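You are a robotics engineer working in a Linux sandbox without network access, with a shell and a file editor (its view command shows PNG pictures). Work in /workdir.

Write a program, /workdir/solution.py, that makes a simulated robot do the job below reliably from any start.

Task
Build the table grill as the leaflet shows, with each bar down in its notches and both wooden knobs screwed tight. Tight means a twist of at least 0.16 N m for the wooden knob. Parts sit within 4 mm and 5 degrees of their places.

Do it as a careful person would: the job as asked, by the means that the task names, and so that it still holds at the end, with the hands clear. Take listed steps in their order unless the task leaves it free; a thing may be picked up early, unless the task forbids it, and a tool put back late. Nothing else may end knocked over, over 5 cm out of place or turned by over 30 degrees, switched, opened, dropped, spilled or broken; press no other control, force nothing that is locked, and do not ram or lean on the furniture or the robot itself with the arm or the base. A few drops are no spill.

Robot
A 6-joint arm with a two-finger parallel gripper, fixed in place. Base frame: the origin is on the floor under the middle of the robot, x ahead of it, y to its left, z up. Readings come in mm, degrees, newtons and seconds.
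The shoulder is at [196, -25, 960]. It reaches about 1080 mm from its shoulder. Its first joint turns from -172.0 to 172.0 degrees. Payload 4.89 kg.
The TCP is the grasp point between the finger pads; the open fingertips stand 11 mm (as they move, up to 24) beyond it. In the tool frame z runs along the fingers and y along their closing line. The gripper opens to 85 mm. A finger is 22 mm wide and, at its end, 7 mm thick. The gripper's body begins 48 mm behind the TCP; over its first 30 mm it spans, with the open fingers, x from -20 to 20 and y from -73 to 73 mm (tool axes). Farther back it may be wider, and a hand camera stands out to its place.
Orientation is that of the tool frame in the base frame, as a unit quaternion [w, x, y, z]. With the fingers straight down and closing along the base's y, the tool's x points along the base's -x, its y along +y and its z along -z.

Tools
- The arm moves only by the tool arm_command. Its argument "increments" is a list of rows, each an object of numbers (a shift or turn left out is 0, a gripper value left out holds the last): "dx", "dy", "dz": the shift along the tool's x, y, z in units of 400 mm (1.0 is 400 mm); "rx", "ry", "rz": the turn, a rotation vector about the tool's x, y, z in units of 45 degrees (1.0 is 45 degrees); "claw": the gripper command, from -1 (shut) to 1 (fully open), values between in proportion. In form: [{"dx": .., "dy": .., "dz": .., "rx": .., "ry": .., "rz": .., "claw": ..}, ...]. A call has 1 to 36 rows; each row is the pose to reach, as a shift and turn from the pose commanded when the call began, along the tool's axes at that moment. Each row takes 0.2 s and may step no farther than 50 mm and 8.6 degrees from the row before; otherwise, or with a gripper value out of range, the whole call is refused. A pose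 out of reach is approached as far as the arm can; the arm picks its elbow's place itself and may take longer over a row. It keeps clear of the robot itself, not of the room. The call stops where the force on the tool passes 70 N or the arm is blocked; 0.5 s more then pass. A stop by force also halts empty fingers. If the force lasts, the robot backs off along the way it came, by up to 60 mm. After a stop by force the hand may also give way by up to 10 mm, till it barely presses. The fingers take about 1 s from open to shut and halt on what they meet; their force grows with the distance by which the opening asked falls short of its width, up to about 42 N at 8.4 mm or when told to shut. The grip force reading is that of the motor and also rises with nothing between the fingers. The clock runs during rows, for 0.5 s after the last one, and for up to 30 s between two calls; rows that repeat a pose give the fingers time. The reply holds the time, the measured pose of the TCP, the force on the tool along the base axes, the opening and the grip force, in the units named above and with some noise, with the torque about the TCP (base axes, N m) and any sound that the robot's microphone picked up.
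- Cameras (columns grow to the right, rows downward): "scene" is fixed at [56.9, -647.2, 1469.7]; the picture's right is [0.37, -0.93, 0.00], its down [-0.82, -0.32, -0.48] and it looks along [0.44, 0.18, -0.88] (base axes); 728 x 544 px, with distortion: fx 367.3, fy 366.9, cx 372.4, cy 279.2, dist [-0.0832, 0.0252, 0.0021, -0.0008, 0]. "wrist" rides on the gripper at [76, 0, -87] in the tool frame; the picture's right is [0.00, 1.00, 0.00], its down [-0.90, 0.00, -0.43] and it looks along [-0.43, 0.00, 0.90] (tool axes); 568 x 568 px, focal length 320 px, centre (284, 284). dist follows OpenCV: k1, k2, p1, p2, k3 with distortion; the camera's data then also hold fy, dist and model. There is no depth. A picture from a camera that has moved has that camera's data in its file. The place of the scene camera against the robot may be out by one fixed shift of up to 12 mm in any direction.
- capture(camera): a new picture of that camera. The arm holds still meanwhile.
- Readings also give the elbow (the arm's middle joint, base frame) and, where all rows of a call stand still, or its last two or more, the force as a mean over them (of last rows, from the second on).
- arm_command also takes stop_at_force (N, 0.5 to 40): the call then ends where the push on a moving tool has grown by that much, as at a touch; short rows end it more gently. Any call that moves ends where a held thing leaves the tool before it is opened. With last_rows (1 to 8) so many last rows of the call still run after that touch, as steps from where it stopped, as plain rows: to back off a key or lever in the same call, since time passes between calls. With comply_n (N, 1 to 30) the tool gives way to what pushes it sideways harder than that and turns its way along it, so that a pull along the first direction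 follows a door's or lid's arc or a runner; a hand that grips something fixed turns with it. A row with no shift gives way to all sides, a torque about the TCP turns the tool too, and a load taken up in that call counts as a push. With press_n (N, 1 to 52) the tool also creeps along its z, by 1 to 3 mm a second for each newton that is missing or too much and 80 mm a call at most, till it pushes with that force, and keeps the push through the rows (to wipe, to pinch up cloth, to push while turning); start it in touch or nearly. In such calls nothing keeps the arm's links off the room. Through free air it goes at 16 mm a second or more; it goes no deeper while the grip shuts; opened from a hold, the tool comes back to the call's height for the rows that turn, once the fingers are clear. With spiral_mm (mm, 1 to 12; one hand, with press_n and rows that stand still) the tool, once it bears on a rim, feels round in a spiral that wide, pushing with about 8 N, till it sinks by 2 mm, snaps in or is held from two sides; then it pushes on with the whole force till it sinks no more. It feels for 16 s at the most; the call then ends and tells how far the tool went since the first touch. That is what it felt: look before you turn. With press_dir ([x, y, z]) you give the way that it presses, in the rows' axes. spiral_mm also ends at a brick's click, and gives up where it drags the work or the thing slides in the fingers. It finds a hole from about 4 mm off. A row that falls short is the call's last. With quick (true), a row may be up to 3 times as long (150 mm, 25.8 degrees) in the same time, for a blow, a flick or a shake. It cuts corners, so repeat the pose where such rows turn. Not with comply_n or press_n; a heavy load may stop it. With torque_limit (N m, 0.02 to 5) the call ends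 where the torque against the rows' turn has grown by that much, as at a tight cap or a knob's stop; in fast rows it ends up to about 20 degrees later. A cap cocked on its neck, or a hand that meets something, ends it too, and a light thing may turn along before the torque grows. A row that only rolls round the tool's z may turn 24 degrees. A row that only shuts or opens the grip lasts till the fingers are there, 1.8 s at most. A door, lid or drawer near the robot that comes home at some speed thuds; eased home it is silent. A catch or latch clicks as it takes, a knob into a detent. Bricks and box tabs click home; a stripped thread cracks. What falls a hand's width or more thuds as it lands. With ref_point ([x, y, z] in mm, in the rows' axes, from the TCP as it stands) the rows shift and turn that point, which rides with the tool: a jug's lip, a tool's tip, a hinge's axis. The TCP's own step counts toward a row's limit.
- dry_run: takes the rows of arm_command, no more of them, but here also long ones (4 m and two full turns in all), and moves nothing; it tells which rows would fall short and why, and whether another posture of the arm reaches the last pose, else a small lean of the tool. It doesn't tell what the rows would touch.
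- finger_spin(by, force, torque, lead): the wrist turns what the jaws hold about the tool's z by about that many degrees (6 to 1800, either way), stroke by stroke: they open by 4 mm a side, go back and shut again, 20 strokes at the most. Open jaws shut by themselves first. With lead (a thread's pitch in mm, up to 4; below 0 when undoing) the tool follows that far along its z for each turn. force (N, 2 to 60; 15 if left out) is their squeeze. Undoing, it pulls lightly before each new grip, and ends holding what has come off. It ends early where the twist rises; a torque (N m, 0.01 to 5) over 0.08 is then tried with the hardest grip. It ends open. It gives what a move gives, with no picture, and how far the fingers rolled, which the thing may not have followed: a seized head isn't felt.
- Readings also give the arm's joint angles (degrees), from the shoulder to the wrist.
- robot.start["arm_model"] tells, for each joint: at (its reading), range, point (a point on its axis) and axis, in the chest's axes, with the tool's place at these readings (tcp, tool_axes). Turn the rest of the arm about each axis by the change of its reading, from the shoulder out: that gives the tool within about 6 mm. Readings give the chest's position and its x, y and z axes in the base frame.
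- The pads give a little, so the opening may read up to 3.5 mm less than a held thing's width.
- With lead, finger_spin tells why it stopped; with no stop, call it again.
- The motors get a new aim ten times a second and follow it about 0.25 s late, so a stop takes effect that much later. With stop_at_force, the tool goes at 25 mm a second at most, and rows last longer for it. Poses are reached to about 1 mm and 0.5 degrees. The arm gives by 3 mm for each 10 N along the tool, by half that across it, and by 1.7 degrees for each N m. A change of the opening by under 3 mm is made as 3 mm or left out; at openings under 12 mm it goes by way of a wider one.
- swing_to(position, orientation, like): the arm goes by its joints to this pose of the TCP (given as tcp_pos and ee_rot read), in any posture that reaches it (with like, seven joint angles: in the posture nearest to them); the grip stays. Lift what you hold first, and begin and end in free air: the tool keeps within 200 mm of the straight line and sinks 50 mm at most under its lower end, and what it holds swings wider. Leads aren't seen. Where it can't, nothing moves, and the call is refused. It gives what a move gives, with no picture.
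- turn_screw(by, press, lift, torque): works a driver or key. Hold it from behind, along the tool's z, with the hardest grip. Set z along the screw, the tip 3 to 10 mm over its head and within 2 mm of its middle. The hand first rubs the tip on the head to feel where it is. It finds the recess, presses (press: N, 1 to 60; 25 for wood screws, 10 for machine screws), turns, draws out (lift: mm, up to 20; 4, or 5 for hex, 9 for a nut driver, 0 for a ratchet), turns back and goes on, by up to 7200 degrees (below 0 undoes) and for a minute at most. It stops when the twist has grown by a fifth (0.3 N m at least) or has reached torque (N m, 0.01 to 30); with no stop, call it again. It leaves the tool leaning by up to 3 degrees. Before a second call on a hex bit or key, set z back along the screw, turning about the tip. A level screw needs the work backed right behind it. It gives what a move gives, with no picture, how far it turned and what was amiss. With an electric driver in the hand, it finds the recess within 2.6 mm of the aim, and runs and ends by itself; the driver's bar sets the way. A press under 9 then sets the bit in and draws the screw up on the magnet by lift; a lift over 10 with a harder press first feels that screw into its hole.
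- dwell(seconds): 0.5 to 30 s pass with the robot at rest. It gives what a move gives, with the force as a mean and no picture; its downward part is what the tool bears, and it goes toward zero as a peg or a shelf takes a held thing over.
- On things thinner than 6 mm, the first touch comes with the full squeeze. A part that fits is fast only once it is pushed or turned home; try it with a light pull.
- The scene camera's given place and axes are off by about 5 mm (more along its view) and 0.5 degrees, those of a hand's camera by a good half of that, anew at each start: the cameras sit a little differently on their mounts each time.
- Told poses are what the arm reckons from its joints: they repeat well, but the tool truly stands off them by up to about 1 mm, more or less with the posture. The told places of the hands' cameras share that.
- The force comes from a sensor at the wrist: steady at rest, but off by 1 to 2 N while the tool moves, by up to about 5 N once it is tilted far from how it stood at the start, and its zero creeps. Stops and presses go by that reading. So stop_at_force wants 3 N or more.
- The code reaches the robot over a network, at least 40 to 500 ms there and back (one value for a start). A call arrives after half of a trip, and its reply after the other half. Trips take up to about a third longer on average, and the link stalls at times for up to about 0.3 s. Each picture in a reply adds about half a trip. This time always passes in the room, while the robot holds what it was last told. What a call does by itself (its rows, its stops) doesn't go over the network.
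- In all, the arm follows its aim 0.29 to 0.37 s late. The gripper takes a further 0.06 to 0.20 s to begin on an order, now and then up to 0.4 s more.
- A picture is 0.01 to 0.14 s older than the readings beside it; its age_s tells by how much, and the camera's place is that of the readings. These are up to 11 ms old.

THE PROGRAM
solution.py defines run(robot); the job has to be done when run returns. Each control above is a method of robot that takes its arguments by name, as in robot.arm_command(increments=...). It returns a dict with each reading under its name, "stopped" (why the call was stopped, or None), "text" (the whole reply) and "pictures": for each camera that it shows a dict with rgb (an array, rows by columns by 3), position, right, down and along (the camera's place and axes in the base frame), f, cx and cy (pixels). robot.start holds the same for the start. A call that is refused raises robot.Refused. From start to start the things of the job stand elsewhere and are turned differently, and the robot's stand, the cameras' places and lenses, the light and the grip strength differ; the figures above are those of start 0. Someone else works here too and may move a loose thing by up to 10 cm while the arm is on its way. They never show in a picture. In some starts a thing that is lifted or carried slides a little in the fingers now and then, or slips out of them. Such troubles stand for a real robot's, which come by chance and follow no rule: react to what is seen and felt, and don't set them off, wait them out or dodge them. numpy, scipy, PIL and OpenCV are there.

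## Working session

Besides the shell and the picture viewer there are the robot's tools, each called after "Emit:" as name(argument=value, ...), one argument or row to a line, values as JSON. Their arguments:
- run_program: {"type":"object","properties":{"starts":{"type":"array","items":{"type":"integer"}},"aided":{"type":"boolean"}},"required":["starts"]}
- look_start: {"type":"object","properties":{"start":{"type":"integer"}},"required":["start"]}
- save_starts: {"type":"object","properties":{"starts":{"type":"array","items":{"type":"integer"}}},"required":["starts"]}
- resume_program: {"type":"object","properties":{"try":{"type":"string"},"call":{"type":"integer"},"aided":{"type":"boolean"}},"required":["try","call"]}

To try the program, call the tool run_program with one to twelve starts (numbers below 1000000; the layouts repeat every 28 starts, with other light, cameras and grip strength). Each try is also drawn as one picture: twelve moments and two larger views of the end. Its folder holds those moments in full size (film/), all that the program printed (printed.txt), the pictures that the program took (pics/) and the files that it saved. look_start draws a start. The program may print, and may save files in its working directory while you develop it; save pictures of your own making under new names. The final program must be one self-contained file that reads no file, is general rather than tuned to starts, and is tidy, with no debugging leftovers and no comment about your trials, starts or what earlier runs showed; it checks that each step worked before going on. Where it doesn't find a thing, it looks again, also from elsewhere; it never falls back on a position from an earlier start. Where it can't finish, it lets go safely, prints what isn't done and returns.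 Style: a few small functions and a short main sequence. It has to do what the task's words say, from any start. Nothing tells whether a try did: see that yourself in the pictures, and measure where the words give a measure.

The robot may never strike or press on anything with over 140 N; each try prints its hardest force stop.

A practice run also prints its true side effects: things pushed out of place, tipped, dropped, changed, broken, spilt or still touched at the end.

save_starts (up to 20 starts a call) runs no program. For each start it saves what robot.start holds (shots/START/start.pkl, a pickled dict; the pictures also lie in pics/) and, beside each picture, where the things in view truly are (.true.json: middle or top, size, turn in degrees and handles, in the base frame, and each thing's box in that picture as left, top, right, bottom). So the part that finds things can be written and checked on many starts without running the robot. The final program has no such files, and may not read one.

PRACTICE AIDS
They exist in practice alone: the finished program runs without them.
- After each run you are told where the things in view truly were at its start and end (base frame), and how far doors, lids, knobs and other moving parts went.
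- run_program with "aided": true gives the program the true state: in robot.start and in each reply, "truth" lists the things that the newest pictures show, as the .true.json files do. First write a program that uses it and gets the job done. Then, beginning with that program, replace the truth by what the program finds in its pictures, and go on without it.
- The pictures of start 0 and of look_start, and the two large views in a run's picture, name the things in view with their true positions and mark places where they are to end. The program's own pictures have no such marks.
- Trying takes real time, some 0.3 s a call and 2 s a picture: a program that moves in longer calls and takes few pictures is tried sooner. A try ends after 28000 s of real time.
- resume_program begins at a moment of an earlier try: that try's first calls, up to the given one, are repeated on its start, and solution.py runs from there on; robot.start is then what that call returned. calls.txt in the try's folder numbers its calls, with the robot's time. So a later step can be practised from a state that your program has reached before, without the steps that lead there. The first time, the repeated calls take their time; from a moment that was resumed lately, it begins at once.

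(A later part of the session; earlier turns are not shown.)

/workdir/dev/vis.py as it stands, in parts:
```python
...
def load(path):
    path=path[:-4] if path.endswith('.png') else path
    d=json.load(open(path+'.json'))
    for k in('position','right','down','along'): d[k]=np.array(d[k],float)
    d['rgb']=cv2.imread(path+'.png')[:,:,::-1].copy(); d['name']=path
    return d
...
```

```bash
cd /workdir; ls; ls src dev; wc -l src/*.py; cat src/a_geom.py src/b_models.py
```

```text
dev
pics
runs
shots
solution.py
src
start0
dev:
all10.pkl
arm2.py
base.py
col.py
core.py
data.py
ex1.py
ex2.py
ex3.py
ex4.py
ex5.py
fb10.pkl
fit2.py
fit3.py
fitdims.py
hand.py
layouts.png
lib.py
m0.png
m18.png
m27.png
m9.png
models.py
mont.py
mounts.pkl
p1.py
reach.py
t.png
t2.png
tile.py
truth.py
v1.py
v2.py
v3.py
v4.py
vis.py

src:
a_geom.py
b_models.py
c_arm.py
d_vision.py
e_plan.py
   57 src/a_geom.py
  149 src/b_models.py
   95 src/c_arm.py
  194 src/d_vision.py
   96 src/e_plan.py
  591 total
"""Builds the table grill: knobs, ash pan, coal grate, drip cup, gutter, combs and bars.

Poses are 4x4 matrices in the base frame (mm). Parts are found by matching their models to the
wrist camera's pictures, and every step is checked the same way before the next one begins.
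"""
from functools import lru_cache
from itertools import product
from types import SimpleNamespace

import cv2
import numpy as np
from numpy.linalg import inv, norm
from scipy.spatial import ConvexHull
from scipy.spatial.distance import cdist
from scipy.spatial.transform import Rotation


# ---------------------------------------------------------------- poses

def frame(xyz=(0, 0, 0), yaw=0, pitch=0, roll=0):
    T = np.eye(4)
    T[:3, :3] = Rotation.from_euler("ZYX", [yaw, pitch, roll], degrees=True).as_matrix()
    T[:3, 3] = xyz
    return T


def screw(v):
    """The pose of a shift (mm) and a rotation vector (degrees), given as six numbers."""
    T = np.eye(4)
    T[:3, :3] = Rotation.from_rotvec(v[3:], degrees=True).as_matrix()
    T[:3, 3] = v[:3]
    return T


def unscrew(T):
    return np.r_[T[:3, 3], Rotation.from_matrix(T[:3, :3]).as_rotvec(degrees=True)]


def apply(T, points):
    return np.asarray(points, float) @ T[:3, :3].T + T[:3, 3]


def raised(T, height):
    return frame((0, 0, height)) @ T


def tool(xyz, yaw=0, tilt=0):
    """A hand pointing down, leaning about its closing line (below 0: the camera side is up)."""
    return frame(xyz, yaw, 180 - tilt)


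def line(A, B, mm=45, degrees=8):
    """Evenly spaced poses from A (left out) to B."""
    v = unscrew(inv(A) @ B)
    n = int(max(norm(v[:3]) / mm, norm(v[3:]) / degrees)) + 1
    return [A @ screw(v * i / n) for i in range(1, n + 1)]


# ---------------------------------------------------------------- models

RANDOM = np.random.default_rng(0)


def block(xs, ys, zs):
    return np.array(list(product(xs, ys, zs)), float)


def plate(outline, ys):
    return np.array([(x, y, z) for x, z in outline for y in ys], float)


def rod(x, y, profile, sides=24):
    angles = np.arange(sides) * 2 * np.pi / sides
    return np.array([(x + r * np.cos(a), y + r * np.sin(a), z) for r, z in profile for a in angles])


def pot(y, inner, outer, foot, top):
    return [rod(0, y, [(outer, foot), (outer, top)]), rod(0, y, [(inner, top - 1), (inner, top + 0.3)])]


def mirrored(axis, *solids):
    return [*solids, *(solid * np.where(np.arange(3) == axis, -1, 1) for solid in solids)]


def across(solid):
    return solid[:, [1, 0, 2]]


def tray(length, width, wall, foot, top, flare=0):
    def side(out, half):
        return np.array([(out - d - t, s * (half - d), z) for d, z in ((flare, foot), (0, top))
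                         for t in (0, wall) for s in (-1, 1)])
    floor = block((flare - length, length - flare), (flare - width, width - flare), (foot, foot + wall))
    return [floor, *mirrored(0, side(length, width)), *mirrored(1, across(side(width, length)))]


class Shape:
    """A union of convex solids, with points along its edges, their directions and their two face normals."""

    def __init__(self, solids, spacing=3):
        self.solids = solids
        hulls = [ConvexHull(solid) for solid in solids]
        self.planes = [np.unique(hull.equations.round(5), axis=0) for hull in hulls]
        rows = []
        for hull in hulls:
            for i, j in ((i, j) for i, beside in enumerate(hull.neighbors) for j in beside if j > i):
                normals = hull.equations[[i, j], :3]
                if normals[0] @ normals[1] < 0.9999:
                    a, b = hull.points[np.intersect1d(hull.simplices[i], hull.simplices[j])]
                    n = int(max(norm(b - a) / spacing, norm(b - a) > 1.4))
                    rows += [[a + (b - a) * (k + 0.5) / n, (b - a) / norm(b - a), *normals] for k in range(n)]
        rows = np.array(rows)
        for one, other in ((2, 3), (3, 2)):
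            inward = rows[:, one] * (rows[:, one] * rows[:, other]).sum(1)[:, None] - rows[:, other]
            rows = rows[self.distance(rows[:, 0] + 0.2 * (rows[:, one] + inward / norm(inward, axis=1)[:, None])) > 0]
        self.points, self.along, self.normals = rows[:, 0], rows[:, 1], rows[:, 2:]
        self.rarity = ((self.along @ self.along.T) ** 8).mean(1) ** -0.5
        self.middle = (self.points.min(0) + self.points.max(0)) / 2
        faces = np.vstack([hull.points[hull.simplices] for hull in hulls])
        areas = norm(np.cross(faces[:, 1] - faces[:, 0], faces[:, 2] - faces[:, 0]), axis=1) / 2
        faces = np.repeat(faces, (areas / 150).astype(int), axis=0)
        self.skin = np.r_[self.points, (RANDOM.dirichlet([1, 1, 1], len(faces))[..., None] * faces).sum(1)]

    def distance(self, points):
        """How far at least each point lies outside the shape."""
        return np.min([(points @ p[:, :3].T + p[:, 3]).max(1) for p in self.planes], 0)

    def hides(self, points, eye, margin=-0.15):
        hidden = np.zeros(len(points), bool)
        for p in self.planes:
            a, b = points @ p[:, :3].T + p[:, 3] - margin, p[:, :3] @ eye + p[:, 3] - margin
            cut = a / (a - b + 1e-9)
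            hidden |= np.where(a > 0, np.where(b < 0, cut, 9), 0).max(1) < np.where((b > 0) & (a <= 0), cut, 1).min(1)
        return hidden

    def outline(self, eye):
        """The indices of the points on contours and creases that show from eye."""
        facing = np.einsum("ij,ikj->ik", eye - self.points, self.normals) > 0
        sharp = (self.normals[:, 0] * self.normals[:, 1]).sum(1) < 0.75
        shown = np.flatnonzero((facing[:, 0] != facing[:, 1]) | (facing[:, 0] & sharp))
        return shown[~self.hides(self.points[shown], eye)]


def firebox_solids():
    def wall(outline):
        return across(plate(outline, (115, 118)))
    end = [wall([(-70, 29), (-53, 29), (-53, 82), (-54.5, 86), (-70, 86)]),
           wall([(70, 29), (53, 29), (53, 82), (54.5, 86), (70, 86)]),
           wall([(-47, 29), (47, 29), (47, 82), (45.5, 86), (-45.5, 86), (-47, 82)]),
           block((115, 118), (-54, -46), (29, 69)), block((115, 118), (46, 54), (29, 74.4)),
           block((102, 117), (-67, 67), (45, 53)),
           block((117, 172), (-14, 14), (63, 66)), rod(157.8, 0, [(4, 65), (4, 82)], 16),
           block((100, 117), (-111, -69), (65, 68)), block((114.4, 117), (-111, -82), (65, 78)),
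           block((100, 117), (-112.3, -109.4), (65, 78)), block((100, 117), (-84, -81.5), (65, 78))]
    return [block((-118, 118), (-70, 70), (29, 32)), *mirrored(1, block((-118, 118), (67, 70), (29, 86))),
            *mirrored(0, *end), *pot(-95.5, 20.5, 23.1, 20, 36)]


def grate_solids():
    bars = [block((-113, 113), (y - 2.75, y + 2.75), (0, 3.8)) for y in np.arange(-4, 5) * 15.53]
    rails = [block(xs, (-64.9, 64.9), (0, 3.8)) for xs in ((-113, -106), (-4, 4), (106, 113))]
    return [*bars, *rails, block((-7.2, 7.2), (-19.5, 19.5), (1, 21.5))]


def comb_solids():
    keel = plate([(-111, 0), (111, 0), (114, 9), (114, 12), (-114, 12), (-114, 9)], (-2, 2))
    end = plate([(95, 11), (126, 11), (126, 37), (114, 51), (111.5, 51), (95, 36)], (-2, 2))
    tooth = plate([(-19, 11), (19, 11), (19, 36), (2.5, 51), (-2.5, 51), (-19, 36)], (-2, 2))
    return [keel, *mirrored(0, end), *(tooth + (x, 0, 0) for x in range(-76, 77, 38))]


def bar_solids():
    return mirrored(0, plate([(0, 6), (12.2, 16.6), (10.2, 17.4), (0, 8.8)], (-95, 95)),
                    block((10.2, 12.2), (-95, 95), (16.6, 23)))


def fingertip(width):
    return np.interp(width, [0, 20, 40, 60, 85], [23.8, 24.1, 22.4, 18.7, 10.7])


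@lru_cache(None)
def hand(width):
    """The hand at this opening: fingers, palm, wrist and, last, the camera."""
    tip, gap, knuckle = fingertip(width), width / 2, 66 + width / 12
    pad = plate([(gap, tip), (gap + 7, tip), (gap + 8, tip - 38), (gap, tip - 38)], (-11, 11))
    back = plate([(gap + 7, tip - 12), (gap + 16, tip - 36), (gap + 7, tip - 38)], (-9, 9))
    link = plate([(gap, tip - 38), (gap + 30, tip - 42), (knuckle, -66), (knuckle, -95), (6, -85), (6, -70)], (-18, 18))
    palm = plate([(-8, -48), (8, -48), (20, -55), (20, -80), (-20, -80), (-20, -55)], (-30, 30))
    return Shape([*mirrored(1, across(pad), across(back), across(link)), palm, rod(0, 0, [(38, -66), (44, -200)], 12),
                  block((-62, -30), (-15, 15), (-90, -125)), block((62, 105), (-18, 18), (-78, -125))], 6)


SHAPES = {
    "firebox": Shape(firebox_solids()),
    "knob": Shape([rod(0, 0, [(11, 0), (11, 18)]), rod(0, 0, [(11.2, 17.3), (16, 23.2), (16, 39.5), (12, 45)]),
                   rod(0, 0, [(4.6, -0.3), (4.6, 1)], 12)], 2),
    "ash pan": Shape([*tray(100, 64.5, 1.5, 0, 12, 2), block((-6, 6), (-23, 23), (1, 19))]),
    "coal grate": Shape(grate_solids(), 4),
    "drip cup": Shape(pot(0, 15.3, 18, 0, 31)),
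    "gutter": Shape(tray(113.5, 11, 2, 0, 19)),
    "comb": Shape(comb_solids()),
    "bar": Shape(bar_solids()),
    "leaflet": Shape([plate([(0, 0), (134, 265), (137, 265), (3, 0)], (-210, 210))], 6),
    "rack": Shape(mirrored(1, block((-126, 126), (46, 68), (0, 51))), 6),
    "stand": Shape([block((-75, 75), (-33, 33), (0, 17))], 6),
}
```

```bash
cd /workdir; cat src/c_arm.py src/d_vision.py
```

```text
# ---------------------------------------------------------------- arm

SHOULDER = np.array([60, 0, 960])
UPPER_ARM, FOREARM, SIDE, WRIST, TOOL = 425, 392, 134, 100, 242
FLIP = frame(pitch=180)


def bearing(T):
    return np.degrees(np.arctan2(T[1, 3], T[0, 3] - SHOULDER[0]))


def outward(T, distance):
    """T, shifted away from the robot."""
    return frame(apply(frame(yaw=bearing(T)), (distance, 0, 0))) @ T


def links(q):
    """The frames of the forearm's start and end, of the wrist and of the TCP at joint angles q."""
    elbow = frame(SHOULDER, q[0], q[1]) @ frame((0, 0, UPPER_ARM), pitch=q[2])
    end = elbow @ frame((0, 0, FOREARM), pitch=-q[3])
    wrist = end @ frame((WRIST, SIDE, 0), roll=90 - q[4])
    return elbow, end, wrist, wrist @ frame((0, 0, -TOOL), -q[5]) @ FLIP


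def joints(T, slack=0):
    """The joint angles that reach T with the elbow up and at least 6 degrees less slack to spare, or None."""
    x, y, z = T[:3, 3] - TOOL * T[:3, 2] - SHOULDER
    out = np.sqrt(max(x * x + y * y - SIDE ** 2, 1))
    turn = np.degrees(np.arctan2(y, x) - np.arctan2(SIDE, out))
    pitch, roll, spin = Rotation.from_matrix((frame(yaw=-turn) @ T @ FLIP)[:3, :3]).as_euler("YXZ", degrees=True)
    out, z = out - WRIST * np.cos(np.radians(pitch)), z + WRIST * np.sin(np.radians(pitch))
    bend = np.arccos(np.clip((out ** 2 + z ** 2 - UPPER_ARM ** 2 - FOREARM ** 2) / (2 * UPPER_ARM * FOREARM), -1, 1))
    lift = np.arctan2(out, z) - np.arctan2(FOREARM * np.sin(bend), UPPER_ARM + FOREARM * np.cos(bend))
    lift, bend = np.degrees([lift, bend])
    if min(bend - 13, 145 - bend, pitch + 90, 45 - pitch, 66 - abs(roll), 165 - abs(spin)) > -slack:
        return np.array([turn, lift, bend, lift + bend - pitch, 90 - roll, -spin])


def drawn_in(T):
    """T, moved towards the robot until it is in reach, or None."""
    return next((P for P in (outward(T, -d) for d in range(0, 300, 5)) if joints(P) is not None), None)


def swing(A, B):
    """Poses from A to B by way of the joints, which keeps them inside their ranges."""
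    start, goal = joints(A, 90), joints(B, 90)
    n = 1
    while True:
        poses = [links(q)[-1] for q in np.linspace(start, goal, n + 1)]
        if all(len(line(P, Q)) == 1 for P, Q in zip(poses, poses[1:])):
            return poses[1:]
        n += 1 + n // 8


class Arm:
    """Keeps track of the commanded pose, from which the robot counts each call's rows."""

    def __init__(self, robot):
        self.robot, self.width = robot, 85
        self.note(robot.start, 1)

    def note(self, reply, trust):
        w, x, y, z = reply["ee_rot"]
        self.reply, self.pose = reply, frame(reply["tcp_pos"])
        self.pose[:3, :3] = Rotation.from_quat([x, y, z, w]).as_matrix()
        self.aim = self.pose if trust == 1 else self.aim @ screw(trust * unscrew(inv(self.aim) @ self.pose))

    def follow(self, poses, width=None, **limits):
        """Moves through the poses; False if the move was cut short."""
        self.width = self.width if width is None else width
        poses = [*poses, poses[-1]]
        while poses:
            steps = [unscrew(inv(self.aim) @ T) for T in poses[:36]]
            steps = steps[:next((i for i, step in enumerate(steps) if norm(step[3:]) > 170), 36)]
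            rows = [dict(zip(("dx", "dy", "dz", "rx", "ry", "rz"), (step / np.repeat([400, 45], 3)).tolist()),
                         claw=self.width / 42.5 - 1) for step in steps]
            reply = self.robot.arm_command(increments=rows, **limits)
            self.aim, poses = poses[len(rows) - 1], poses[len(rows):]
            if reply["stopped"] or "out of reach" in reply["text"]:
                self.note(reply, 1)
                return False
            self.note(reply, 0 if limits or poses else 0.4)
        return True

    def move(self, T, width=None):
        return self.follow(line(self.aim, T), width)

    def feel(self, T, force=5):
        """Moves slowly to T, or until the hand meets something."""
        return self.follow(line(self.aim, T, 2.5, 1), stop_at_force=force)

    def grip(self, width):
        self.follow([self.aim], width)
        return self.reply["opening"]

# ---------------------------------------------------------------- vision

CELL, CORNER, CELLS = 3, np.array([150, -1050]), (370, 700)
TINTS = {"firebox": (0.6, -0.17), "knob": (0.2, 0.25)}
GREY = (-0.17, -0.23)
LEVELS = {"firebox": 70, "knob": 25, "ash pan": 10, "coal grate": 3, "drip cup": 22, "gutter": 14, "comb": 30, "bar": 19, "leaflet": 0}


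class View:
    """A wrist picture: where it was taken from, its log colours and its edges, the hand blanked out."""

    def __init__(self, picture, tcp, width, mount):
        self.told = np.eye(4)
        self.told[:3] = np.transpose([picture[key] for key in ("right", "down", "along", "position")])
        self.told = screw(unscrew(self.told))
        self.pose, self.f = self.told @ mount, picture["f"]
        self.centre = np.array([picture["cx"], picture["cy"]]) - 0.5
        self.rgb = picture["rgb"].astype(np.float32)
        self.logs = cv2.GaussianBlur(np.log(self.rgb + 25), (0, 0), 0.6)
        free = np.pad(np.ones(np.subtract(self.rgb.shape[:2], 2), np.uint8), 1)
        for solid in hand(round(width)).solids[:7]:
            cv2.fillConvexPoly(free, cv2.convexHull(self.pixels(apply(tcp, solid)).astype(np.int32)), 0)
        self.free = cv2.erode(free, np.ones((9, 9))).astype(np.float32)
        gy, gx = np.gradient(self.logs, axis=(0, 1))
        tensor = np.dstack([(gx * gx - gy * gy).sum(2), (2 * gx * gy).sum(2)])
        self.edges = tensor * (self.free / ((gx * gx + gy * gy).sum(2) + 0.04 ** 2))[..., None]

    def pixels(self, points):
        seen = apply(inv(self.pose), points)
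        return seen[..., :2] / np.maximum(seen[..., 2:], 5) * self.f + self.centre

    def outline(self, shape, T, others):
        """The shape's edge points that this view shows, each with a second point along its edge:
        the farther off, the rarer and so the more telling that direction is."""
        eye = self.pose[:3, 3]
        shown = shape.outline(apply(inv(T), eye))
        pairs = np.stack([shape.points[shown], (shape.points + shape.along * shape.rarity[:, None])[shown]])
        pairs = pairs[:, sample(self.free, self.pixels(apply(T, pairs[:1])))[0] > 0.99]
        for other, pose in others:
            pairs = pairs[:, ~other.hides(apply(inv(pose) @ T, pairs[0]), apply(inv(pose), eye))]
        return pairs


def sample(image, pixels, kind=cv2.INTER_LINEAR):
    if not pixels.size:
        return np.zeros(pixels.shape[:-1] + image.shape[2:])
    pixels = pixels.astype(np.float32)
    return cv2.remap(image, pixels[..., 0], pixels[..., 1], kind)


def support(poses, outlines, blur):
    """For each pose, how well the outlines lie on picture edges of their direction: 1 at best."""
    total, weight = np.zeros(len(poses)), 1e-9
    for view, pairs in outlines:
        pairs = pairs[:, ::len(poses) * pairs.shape[1] // 150000 + 1]
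        u = view.pixels(pairs[:, None] @ poses[:, :3, :3].transpose(0, 2, 1) + poses[:, None, :3, 3])
        width = blur * view.f / norm(poses[0, :3, 3] - view.pose[:3, 3])
        edges = sample(cv2.GaussianBlur(view.edges, (0, 0), width + 0.4), u[0])
        turn = 2 * np.arctan2(u[1, ..., 1] - u[0, ..., 1], u[1, ..., 0] - u[0, ..., 0])
        length = norm(u[1, 0] - u[0, 0], axis=1)
        total -= (edges[..., 0] * np.cos(turn) + edges[..., 1] * np.sin(turn)) @ length
        weight += length.sum()
    return total / weight


def pulls(view, points, width):
    """The nearest picture edge across each outline point: its offset, its weight and the way it pulls."""
    u = view.pixels(points)
    along = (u[1] - u[0]) / (norm(u[1] - u[0], axis=1)[:, None] + 1e-9)
    normal = along[:, ::-1] * (-1, 1)
    steps = np.arange(-2 * width - 2, 2 * width + 2.1, 0.5)
    probe = u[0][:, None] + steps[:, None] * normal[:, None]
    profile = sum(sample(view.logs, probe + k * along[:, None], cv2.INTER_CUBIC) for k in (-1.5, 0, 1.5)) / 3
    slope = norm(profile[:, 2:] - profile[:, :-2], axis=2)
    a, b, c = slope[:, :-2], slope[:, 1:-1], slope[:, 2:]
    offset = steps[2:-2] + 0.25 * (a - c) / np.minimum(a - 2 * b + c, -1e-6)
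    weight = np.where((b >= a) & (b > c), b ** 2 / (b ** 2 + 0.07 ** 2) * np.exp(-0.5 * (offset / width) ** 2), 0)
    best = np.arange(len(weight)), weight.argmax(1)
    seen = apply(inv(view.pose), points[0])
    way = np.c_[normal, -(normal * seen[:, :2]).sum(1) / seen[:, 2]] * view.f / seen[:, 2:]
    return offset[best], weight[best], way @ view.pose[:3, :3].T


def levers(points, way, axes):
    """How the pulls change as the points shift along and turn about the given axes."""
    way = way @ axes[:3, :3]
    return np.c_[way, np.radians(np.cross(apply(inv(axes), points), way))]


def snap(T, outlines, leeway, axes, widths=(2, 1.5, 1, 1, 0.8, 0.8)):
    """T, moved within the leeway (along and about axes) until the outlines lie on the edges."""
    v, prior = np.zeros(6), 8 / (np.square(leeway) + 1e-9)
    for width in widths:
        A, b, moved = np.diag(prior), -prior * v, axes @ screw(v)
        for view, pairs in outlines:
            points = apply(moved @ inv(axes) @ T, pairs)
            offset, weight, way = pulls(view, points, width)
            J = levers(points[0], way, moved)
            A, b = A + J.T @ (J * weight[:, None]), b + J.T @ (weight * offset)
        v = unscrew(screw(v) @ screw(1.4 * np.linalg.solve(A, b)))
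    return axes @ screw(v) @ inv(axes) @ T


def outlines_of(shape, T, views, others=()):
    found = [(view, view.outline(shape, T, others)) for view in views]
    return [(view, pairs) for view, pairs in found if pairs.shape[1] > 10]


def fit(shape, T, views, leeway, axes=None, others=()):
    """The pose near T that the views support best, and that support."""
    axes = frame(apply(T, shape.middle)) if axes is None else axes
    outlines, leeway = outlines_of(shape, T, views, others), np.array(leeway, float)
    if not outlines:
        return T, 0
    tries, count = np.zeros((1, 6)), 1500
    for share in (1, 0.3, 0.1):
        tries = np.r_[tries, tries[np.arange(count) % len(tries)] + RANDOM.uniform(-share, share, (count, 6)) * leeway]
        poses = np.tile(np.eye(4), (len(tries), 1, 1))
        poses[:, :3, :3], poses[:, :3, 3] = Rotation.from_rotvec(tries[:, 3:], degrees=True).as_matrix(), tries[:, :3]
        poses = axes @ poses @ inv(axes) @ T
        order = np.argsort(-support(poses, outlines, share * leeway[:3].max() / 10))
        tries, count = tries[order[:12]], 400
    results = []
    for pose in (T, poses[order[0]]):
        outlines = outlines_of(shape, pose, views, others)
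        pose = snap(pose, outlines, leeway, axes)
        results.append((pose, support(pose[None], outlines, 0)[0]))
    return max(results, key=lambda result: result[1])


def calibrate(shape, T, views):
    """Fits the shape's pose and the camera's true seat on the hand together."""
    mount = np.eye(4)
    for width in (6, 5, 4, 3, 3, 2, 2, 1.5, 1.5, 1, 1, 1, 0.8, 0.8):
        A, b = np.diag([1, 1, 1, 1e9, 1e9, 1, 1, 1, 1, 50, 50, 50.0]), np.zeros(12)
        for view, pairs in outlines_of(shape, T, views):
            points = apply(T, pairs)
            offset, weight, way = pulls(view, points, width)
            J = np.c_[levers(points[0], way, T), -levers(points[0], way, view.pose)]
            A, b = A + J.T @ (J * weight[:, None]), b + J.T @ (weight * offset)
        step = 1.4 * np.linalg.solve(A, b)
        T, mount = T @ screw(step[:6]), mount @ screw(step[6:])
        for view in views:
            view.pose = view.told @ mount
    return T, mount


def plan_view(views, images, height):
    """The mean of one image for each view, laid onto a level plane and seen from above."""
    x, y = np.meshgrid(*(CORNER[k] + CELL * np.arange(CELLS[k]) for k in (0, 1)))
    total, count = 0, 1e-3
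    for view, image in zip(views, images):
        u = view.pixels(np.dstack([x, y, np.full(x.shape, height)]))
        total, count = total + sample(image * view.free, u), count + sample(view.free, u)
    return total / count


def likeness(name, views):
    """For each view, how much each pixel has the named thing's colour rather than the table's."""
    logs = [np.log(cv2.GaussianBlur(view.rgb, (0, 0), 0.8) + 6) for view in views]
    colours = [np.dstack([-np.diff(log), log.mean(2)]) for log in logs]
    lit = np.vstack([colour[view.free > 0][::50] for view, colour in zip(views, colours)])
    table = np.median(lit[(lit[:, 0] > 0.08) & (lit[:, 1] > lit[:, 0])], axis=0)
    result = []
    for colour in (colour - table for colour in colours):
        tint = np.float32(TINTS.get(name, GREY))
        share = colour[..., :2] @ tint / (tint @ tint)
        aside = norm(colour[..., :2] - share[..., None] * tint, axis=2) / norm(tint)
        like = np.clip(2 * share - 0.4 - 2 * np.maximum(aside - 0.35 * share, 0), 0, 1)
        dark = np.clip(-2 * colour[..., 2] - 0.8, 0, 1)
        result.append(dark if name == "comb" else like)
    return result


def sightings(name, rest, views, count):
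    """Rough poses, best first, at which the thing's footprint has its colour and the rim around it has not."""
    solids = [apply(rest, solid) for solid in SHAPES[name].solids[:3 if name == "firebox" else None]]
    plan = plan_view(views, likeness(name, views), apply(rest, (0, 0, LEVELS[name]))[2])
    band = 8 if name in ("firebox", "leaflet") else 3
    half = int(norm(np.vstack(solids)[:, :2], axis=1).max() / CELL) + 2 * band + 4
    yaws, scores = np.arange(0, 180 if name != 'knob' and name != 'leaflet' else 360, 4 if half > 30 else 20), []
    for yaw in yaws:
        foot = np.zeros((2 * half + 1,) * 2, np.uint8)
        for solid in solids:
            corners = (apply(frame(yaw=yaw), solid)[:, :2] / CELL + half) * 16
            cv2.fillConvexPoly(foot, cv2.convexHull(corners.astype(np.int32)), 1, shift=4)
        foot = cv2.dilate(foot, np.ones((3, 3)), iterations=3 * (name == "comb"))
        rim = cv2.dilate(foot, np.ones((3, 3)), iterations=band) - foot
        scores.append(cv2.filter2D(plan, -1, foot / foot.sum() - rim / rim.sum()))
    best, turn = np.max(scores, 0), np.argmax(scores, 0)
    rows, columns = np.nonzero((best == cv2.dilate(best, np.ones((9, 9)))) & (best > 0.1))
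    return [(frame((*(CORNER + CELL * np.array([columns[i], rows[i]])), 0), yaws[turn[rows[i], columns[i]]]) @ rest, best[rows[i], columns[i]])
            for i in np.argsort(-best[rows, columns])[:count]]
```

```bash
cd /workdir; cat src/e_plan.py; cat dev/lib.py dev/data.py dev/v3.py dev/p1.py dev/ex4.py dev/tile.py
```

```text
# ---------------------------------------------------------------- grasps

LEANS = (0, 10, -10, 20, -20, -30, -38, -45, -52)
SLOPE = np.degrees(np.arctan2(74.4 - 69, 100))


def grasp(tip, across_width, play, yaw=0, tilt=0, cost=0):
    """A grasp in a part's frame with the fingertips' lowest edge at tip, opening by play beyond the part's width."""
    lift = 11 * abs(np.sin(np.radians(tilt))) if tip[2] < 8 else 0
    T = tool(np.add(tip, (0, 0, lift)), yaw, tilt) @ frame((0, 0, -fingertip(across_width)))
    return SimpleNamespace(pose=T, width=across_width, opening=across_width + play, cost=cost)


GRASPS = {
    "knob": [grasp((0, 0, 20), 32, 18)] + [grasp((8 * np.sin(np.radians(tilt)), 0, 31 - 8 * np.cos(np.radians(tilt))), 32, play, 0, tilt, 20 - play)
                                           for tilt in (-60, -70, -52) for play in (18, 10)],
    "ash pan": [grasp((0, 0, 4.5), 12, 16, 90, tilt) for tilt in LEANS] + [grasp((0, 0, 4.5), 46, 14, 0, tilt, 10) for tilt in LEANS],
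    "coal grate": [grasp((0, 0, 6.5), 14.4, 16, 90, tilt) for tilt in LEANS] + [grasp((0, 0, 6.5), 39, 14, 0, tilt, 10) for tilt in LEANS],
    "drip cup": [grasp((0, 0, 16 + abs(tilt) / 6), 36, 14, 0, tilt) for tilt in LEANS[:6]],
    "gutter": [grasp((x, 0, 5.5), 22, 8, 0, tilt, abs(x) / 2) for x in (0, 25, -25, -50, -70) for tilt in LEANS[:7]],
    "comb": [grasp((x, 0, 28), 4, 10, 0, tilt, abs(x) / 2) for x in (0, 38, -38) for tilt in LEANS[:5]],
    "bar": [grasp((0, y, 10 - abs(tilt) / 8), 24.4, 6, 90, tilt, abs(y) / 2) for y in (0, 20, -20) for tilt in LEANS[:6]],
    "firebox": [grasp((0, 68.5, 68), 3, 11)],
}
STEPS = [
    *(("knob", frame((x, 0, 74))) for x in (-157.8, 157.8)),
    ("ash pan", frame((0, 0, 32))),
    ("coal grate", frame((0, 0, 53))),
    ("drip cup", frame((0, -95.5, 24))),
    ("gutter", frame((0, -96.6, 68))),
    ("comb", frame((0, 50, 63.4))),
    ("comb", frame((0, -50, 58))),
    *(("bar", frame((x, 0, 91), roll=SLOPE)) for x in (-95, -57, -19, 19, 57, 95)),
]


def turns(name):
    """The turns about its upright axis that leave a part looking the same."""
    return [frame(yaw=yaw) for yaw in range(0, 360, 15 if name in ("knob", "drip cup") else 180)]


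def clearance(T, width, obstacles, level):
    """The least gap between the hand or the wrist at T and the obstacle points or the table."""
    q = joints(T, 7)
    if q is None:
        return -99
    elbow, end, wrist, _ = links(q)
    bones = np.r_[np.linspace(elbow[:3, 3], end[:3, 3], 9)[4:], apply(end, [(0, -10, 0), (0, 60, 0), (-25, SIDE, 0), (40, SIDE, 0)]),
                  apply(wrist, [(0, 0, 25), (0, 0, -30)])]
    near = apply(inv(T), obstacles)
    near = near[norm(near - (0, 0, -60), axis=1) < 150]
    low = bones[bones[:, 2] < obstacles[:, 2].max() + 70]
    gaps = [hand(round(width)).distance(near), apply(T, hand(round(width)).points)[:, 2] - level, bones[:, 2] - level - 55,
            cdist(low, obstacles[::5]).ravel() - 55]
    return np.concatenate(gaps).min()


def over(T, level):
    """The pose at carrying height above T."""
    return drawn_in(raised(T, max(level + 195 - T[2, 3], 0)))


def before(T, level):
    """The pose at carrying height from which the hand points at T."""
    return drawn_in(T @ frame((0, 0, max(level + 195 - T[2, 3], 0) / min(T[2, 2], -0.4))))


def approach_cost(T, width, lift, obstacles, level):
    """How awkward it is to come down to the hand pose T from lift above it; infinite if that can't be done."""
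    if T[2, 2] > -0.3 or joints(T) is None or joints(raised(T, lift)) is None or before(T, level) is None:
        return np.inf
    path = [T, raised(T, lift / 2), *line(raised(T, lift), before(T, level), 60)]
    gap = min(clearance(P, width, obstacles, level) for P in path)
    lean, slant = np.degrees([np.arccos(-T[2, 2] * 0.99999), abs(np.arcsin(T[2, 1]))])
    return np.inf if gap < 0.5 else lean + 3 * slant + 3 * max(10 - gap, 0) + abs(joints(T)[5]) / 20


def lift_of(seat):
    """How far above its seat a part hangs clear of the firebox and of what is on it."""
    return max(96 - seat[2, 3], 32)


def plan(name, start, goal, lift, obstacles, level, grasps=None):
    """The least awkward grasp that works at both ends: the grasp and the hand poses there, or None."""
    best, result = np.inf, None
    for g in grasps or GRASPS[name]:
        total, ends = g.cost, []
        for pose, height in ((start, 32), (goal, lift)):
            options = [pose @ turn @ g.pose for turn in turns(name)] if total < best else []
            costs = [approach_cost(T, g.opening, height, obstacles, level) for T in options]
            total += min(costs, default=np.inf)
            ends += [options[np.argmin(costs)]] if costs else []
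        if total < best:
            best, result = total, (g, *ends)
    return result
import sys,time; sys.path.insert(0,'/workdir/dev')
from data import *
import glob as _g
exec('\n'.join(open(f).read() for f in sorted(_g.glob('/workdir/src/[a-y]_*.py'))))
CAM=np.array([[0,-.903,-.43,76],[1,0,0,0],[0,-.43,.903,-87.5],[0,0,0,1]])
def mkview(p,width=85,mount=np.eye(4)):
    T=np.eye(4); T[:3]=np.array([p['right'],p['down'],p['along'],p['position']]).T
    v=View(p,T@inv(CAM),width,mount); v.name=p['name']; return v
def overlay(view,items,scale=2,crop=True,pad=15):
    im=cv2.resize((255*(view.rgb[:,:,::-1]/255.)**.7).astype(np.uint8),None,fx=scale,fy=scale,interpolation=cv2.INTER_CUBIC); U=[]
    for k,(sh,T) in enumerate(items):
        pr=view.outline(sh,T,[])
        if not pr.shape[1]: continue
        u=view.pixels(apply(T,pr[0])); U.append(u)
        for p in (u+.5)*scale-.5: cv2.circle(im,(int(p[0]*16),int(p[1]*16)),14,[(0,255,0),(255,80,0),(255,0,255),(0,255,255)][k%4],-1,cv2.LINE_AA,4)
    if not crop or not U: return im
    U=np.vstack(U); a=np.maximum((U.min(0)-pad)*scale,0).astype(int); b=((U.max(0)+pad)*scale).astype(int)
    return im[a[1]:b[1],a[0]:b[0]]
import json,glob,numpy as np,cv2,sys
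sys.path.insert(0,'/workdir/dev')
import vis
np.set_printoptions(precision=2,suppress=True,linewidth=200)
from scipy.spatial.transform import Rotation as Rot
def fr(xyz=(0,0,0),yaw=0,pitch=0,roll=0):
    T=np.eye(4); T[:3,:3]=Rot.from_euler('ZYX',[yaw,pitch,roll],degrees=True).as_matrix(); T[:3,3]=xyz; return T
NAMES={'grill firebox':'firebox','wooden knob':'knob','ash pan':'ash pan','coal grate':'coal grate','drip cup':'drip cup','fat gutter':'gutter','notched comb':'comb','grill bar':'bar','leaflet':'leaflet'}
def pose_from_truth(t):
    n=NAMES[t['name']]; c=t['centre']; T=fr((c[0],c[1],t['foot_top_z'][0]),t['yaw'])
    if n=='firebox': T=T@fr((0,24.5,0))
    if n=='leaflet': T=T@fr((0,-96.5,0),90)
    if n=='knob' and t['tilt']>45: T=fr(c,t['yaw'])@fr(pitch=-90)@fr((0,0,-22.5))
    return n,T
def truth(run): return [pose_from_truth(t) for t in json.load(open(run+'/truth.json')) if t['name'] in NAMES]
def pics(run): return [vis.load(f) for f in sorted(glob.glob(run+'/pics/*wrist.png'))]
RUNS=sorted(glob.glob('/workdir/runs/01[34]_start*'))
from lib import *
import pickle
mounts=pickle.load(open('dev/mounts.pkl','rb'))
LY=frame((0,0,766),pitch=-90)@frame((0,0,-22.5))
REST={'firebox':frame((0,0,750)),'leaflet':frame((0,0,750)),'knob':LY,'ash pan':frame((0,0,750)),'coal grate':frame((0,0,750)),'drip cup':frame((0,0,750)),'gutter':frame((0,0,750)),'comb':frame((0,0,756)),'bar':frame((0,0,780))}
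N={'knob':2,'comb':2,'bar':6}
def job(run):
    V=[mkview(p,mount=mounts[run]) for p in pics(run)[1:8]]; tr=truth(run); out=[]
    for name in sys.argv[1:]:
        t=time.time(); sh=SHAPES[name]; c0=sh.points.mean(0)
        C=sightings(name,REST[name],V,N.get(name,1)+3); t1=time.time()-t; res=[]
        for T,s in C:
            Tf,e=fit(sh,T,V,(25,25,0,0,0,6) if name=='leaflet' else (12,12,0,0,0,25 if name=='knob' else 4))
            d=[(norm(apply(Tf,c0)-apply(B,c0)),norm(apply(T,c0)-apply(B,c0))) for n,B in tr if n==name]; d=min(d) if d else (999,999)
            res.append(f"{s:.2f}/{e:.2f}"+(f"({d[1]:.0f}>{d[0]:.1f})" if d[0]<40 else ''))
        out.append(f"{name[:5]:5} {run[-7:]} {t1:.1f} {time.time()-t:.1f} "+' '.join(res))
    return out
from multiprocessing import Pool
if __name__=='__main__':
    R=Pool(2).map(job,RUNS)
    for k in range(len(sys.argv)-1):
        for r in R: print(r[k])
from lib import *
def layout(s):
    t=json.load(open(f'/workdir/shots/{s}/pics/000_scene.true.json'))['things']
    th=[pose_from_truth(x) for x in t if x['name'] in NAMES and x['name']!='leaflet']
    B=[T for n,T in th if n=='firebox'][0]
    for n,m,z in(('rack','bar',30),('stand','comb',6)):
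        P=[T for k,T in th if k==m]; T=P[0].copy(); T[:3,3]=np.mean([p[:3,3] for p in P],0)-(0,0,z); th.append((n,T))
    return th,B
def cloud(th): return np.vstack([apply(T,SHAPES[n].skin) for n,T in th])
def job(s):
    th,B=layout(s); t=time.time()
    th=[x for x in th if x[0] not in('knob','ash pan')]+[('knob',B@frame((x,0,66))) for x in(-158,158)]
    G=[T for n,T in th if n=='coal grate'][0]; obs=cloud(th); out=f'{s} r={np.hypot(G[0,3]-60,G[1,3]):.0f} '
    for twist in (0,10,20,30):
        best=(np.inf,)
        for g in GRASPS['coal grate']:
          for sg in({-1,1} if twist else {1}):
            for turn in turns('coal grate'):
                T=G@turn@frame(yaw=sg*twist)@g.pose
                c=approach_cost(T,g.opening+twist/2,32,obs,750)
                if c<best[0]: best=(c,g.width,np.degrees(np.arccos(-T[2,2])),clearance(T,g.opening,cloud([x for x in th if x[0]!='coal grate']),750))
        out+=f'| tw{twist} '+' '.join('%.0f'%b for b in best)
        if best[0]<np.inf: break
    return out+f' t={time.time()-t:.1f}'
if __name__=='__main__':
    from multiprocessing import Pool
    print('\n'.join(Pool(2).map(job,range(28))))

def run(robot):
    import json
    a=Arm(robot); truth={}
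    def note(rep):
        for t in rep.get('truth',[]):
            k=(t['name'],tuple(t['centre'])); truth[k]=t
    def look(T):
        T=drawn_in(T); a.follow(a.swing(a.aim,T)); r=robot.capture(camera='wrist'); note(r)
    note(robot.start)
    look(tool((620,0,1130),0,20))
    fb=[t for t in truth.values() if t['name']=='grill firebox'][0]
    B=frame(fb['centre'][:2]+[750],fb['yaw'])@frame((0,24.5,0)); b=bearing(B)
    for d in range(-42,34,15): look(frame((60,0,0),b+d)@frame((800,0,1130),pitch=-10)@tool((0,0,0),90))
    F=frame(B[:3,3],b)
    for xyz,yaw,tilt in (((-20,-30,230),90,0),((-130,0,210),0,22),((-20,30,230),-90,0),((-70,110,210),-120,-25)):
        look(F@tool(xyz,yaw,tilt))
    json.dump(list(truth.values()),open('truth.json','w'))
import sys,cv2,numpy as np
out,cols,scale=sys.argv[1],int(sys.argv[2]),float(sys.argv[3])
ims=[]
for f in sys.argv[4:]:
    im=cv2.imread(f); im=cv2.resize(im,None,fx=scale,fy=scale,interpolation=cv2.INTER_CUBIC if scale>1 else cv2.INTER_AREA)
    cv2.putText(im,f.split('/')[-1][:-4],(4,16),0,0.5,(0,255,255),1); ims.append(im)
h=max(i.shape[0] for i in ims);w=max(i.shape[1] for i in ims)
ims=[np.pad(i,((0,h-i.shape[0]),(0,w-i.shape[1]),(0,0))) for i in ims]
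while len(ims)%cols: ims.append(np.zeros_like(ims[0]))
cv2.imwrite(out,np.vstack([np.hstack(ims[i:i+cols]) for i in range(0,len(ims),cols)]))
```

```bash
cd /workdir; ls start0/pics; cat dev/vis.py | head -40; python3 -c "
import json
t=json.load(open('shots/0/pics/000_scene.true.json'))
print(t.keys())
for x in t['things']: print(x)
"; ls runs
```

```text
000_scene.json
000_scene.png
000_wrist.json
000_wrist.png
import numpy as np, cv2, json, glob
def load(path):
    path=path[:-4] if path.endswith('.png') else path
    d=json.load(open(path+'.json'))
    for k in('position','right','down','along'): d[k]=np.array(d[k],float)
    d['rgb']=cv2.imread(path+'.png')[:,:,::-1].copy(); d['name']=path
    return d
def proj(c,P):
    q=(np.asarray(P,float)-c['position'])@np.array([c['right'],c['down'],c['along']]).T
    return q[...,:2]/q[...,2:]*c['f']+[c['cx'],c['cy']]
def plane(c,o,u,v,ur,vr,res=0.2,grid=10,gamma=0.6):
    U,V=np.meshgrid(np.arange(ur[0],ur[1],res),np.arange(vr[1],vr[0],-res))
    P=np.array(o)+U[...,None]*np.array(u)+V[...,None]*np.array(v)
    m=proj(c,P).astype(np.float32)
    im=cv2.remap(c['rgb'][:,:,::-1].copy(),m[...,0]-.5,m[...,1]-.5,cv2.INTER_CUBIC)
    im=(255*(im/255.)**gamma).astype(np.uint8)
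    ov=im.copy()
    for a in np.arange(np.ceil(ur[0]/grid)*grid,ur[1],grid):
        x=int(round((a-ur[0])/res)); cv2.line(ov,(x,0),(x,im.shape[0]),(255,255,0),1)
    for a in np.arange(np.ceil(vr[0]/grid)*grid,vr[1],grid):
        y=int(round((vr[1]-a)/res)); cv2.line(ov,(0,y),(im.shape[1],y),(255,255,0),1)
    im=cv2.addWeighted(im,.75,ov,.25,0)
    for a in np.arange(np.ceil(ur[0]/grid)*grid,ur[1],grid):
        x=int(round((a-ur[0])/res)); cv2.putText(im,'%d'%a,(x+1,10),0,.35,(0,255,255),1)
    for a in np.arange(np.ceil(vr[0]/grid)*grid,vr[1],grid):
        y=int(round((vr[1]-a)/res)); cv2.putText(im,'%d'%a,(0,y-1),0,.35,(0,255,255),1)
    return im
def stack(ims,cols):
    h=max(i.shape[0] for i in ims);w=max(i.shape[1] for i in ims)
    ims=[np.pad(i,((0,h-i.shape[0]+3),(0,w-i.shape[1]+3),(0,0))) for i in ims]
    while len(ims)%cols: ims.append(np.zeros_like(ims[0]))
    return np.vstack([np.hstack(ims[i:i+cols]) for i in range(0,len(ims),cols)])
dict_keys(['time_s', 'things'])
{'name': 'grill firebox', 'centre': [802.0, -349.0, 793.0], 'size': [344.0, 189.0, 86.0], 'yaw': -122.0, 'tilt': 0, 'foot_top_z': [750.0, 836.0], 'box': [316, 88, 427, 176]}
{'name': 'ash pan', 'centre': [959.0, -25.0, 759.0], 'size': [200.0, 129.0, 19.0], 'yaw': -107.0, 'tilt': 0, 'foot_top_z': [750.0, 769.0], 'box': [255, 66, 330, 114]}
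{'name': 'coal grate', 'centre': [1116.0, -149.0, 760.0], 'size': [226.0, 130.0, 21.0], 'yaw': 52.0, 'tilt': 0, 'foot_top_z': [750.0, 771.0], 'box': [316, 50, 383, 95]}
{'name': 'notched comb', 'centre': [638.0, -214.0, 781.0], 'size': [252.0, 4.0, 51.0], 'yaw': -142.0, 'tilt': 0, 'foot_top_z': [756.0, 807.0], 'box': [287, 130, 308, 207]}
{'name': 'notched comb', 'centre': [662.0, -244.0, 781.0], 'size': [252.0, 4.0, 51.0], 'yaw': -142.0, 'tilt': 0, 'foot_top_z': [756.0, 807.0], 'box': [301, 127, 323, 203]}
{'name': 'grill bar', 'centre': [654.0, -610.0, 791.0], 'size': [24.0, 190.0, 23.0], 'yaw': -135.0, 'tilt': 0, 'foot_top_z': [780.0, 803.0], 'box': [410, 185, 486, 219]}
{'name': 'grill bar', 'centre': [627.0, -637.0, 791.0], 'size': [24.0, 190.0, 23.0], 'yaw': -135.0, 'tilt': 0, 'foot_top_z': [780.0, 803.0], 'box': [418, 196, 494, 231]}
{'name': 'grill bar', 'centre': [601.0, -664.0, 791.0], 'size': [24.0, 190.0, 23.0], 'yaw': -135.0, 'tilt': 0, 'foot_top_z': [780.0, 803.0], 'box': [426, 208, 504, 244]}
{'name': 'grill bar', 'centre': [574.0, -691.0, 791.0], 'size': [24.0, 190.0, 23.0], 'yaw': -135.0, 'tilt': 0, 'foot_top_z': [780.0, 803.0], 'box': [434, 220, 512, 257]}
{'name': 'grill bar', 'centre': [547.0, -718.0, 791.0], 'size': [24.0, 190.0, 23.0], 'yaw': -135.0, 'tilt': 0, 'foot_top_z': [780.0, 803.0], 'box': [442, 232, 522, 271]}
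{'name': 'grill bar', 'centre': [520.0, -745.0, 791.0], 'size': [24.0, 190.0, 23.0], 'yaw': -135.0, 'tilt': 0, 'foot_top_z': [780.0, 803.0], 'box': [450, 246, 532, 286]}
{'name': 'drip cup', 'centre': [506.0, -425.0, 765.0], 'size': [36.0, 36.0, 31.0], 'yaw': -46.0, 'tilt': 0, 'foot_top_z': [750.0, 781.0], 'box': [344, 223, 360, 243]}
{'name': 'fat gutter', 'centre': [399.0, -425.0, 759.0], 'size': [227.0, 22.0, 19.0], 'yaw': -139.0, 'tilt': 0, 'foot_top_z': [750.0, 769.0], 'box': [315, 229, 354, 320]}
{'name': 'wooden knob', 'centre': [501.0, -311.0, 766.0], 'size': [32.0, 32.0, 45.0], 'yaw': 128.0, 'tilt': 90, 'foot_top_z': [750.0, 782.0], 'box': [297, 212, 317, 227]}
{'name': 'wooden knob', 'centre': [417.0, -604.0, 766.0], 'size': [32.0, 32.0, 45.0], 'yaw': -41.0, 'tilt': 90, 'foot_top_z': [750.0, 782.0], 'box': [401, 282, 424, 301]}
002_start1
004_start4
005_start4
006_start7
007_start10
008_start10
009_start10
010_start10
011_start10
012_start10
013_start0
013_start1
013_start16
013_start5
014_start10
014_start12
014_start18
014_start21
014_start22
014_start26
014_start4
014_start6
015_start2
```

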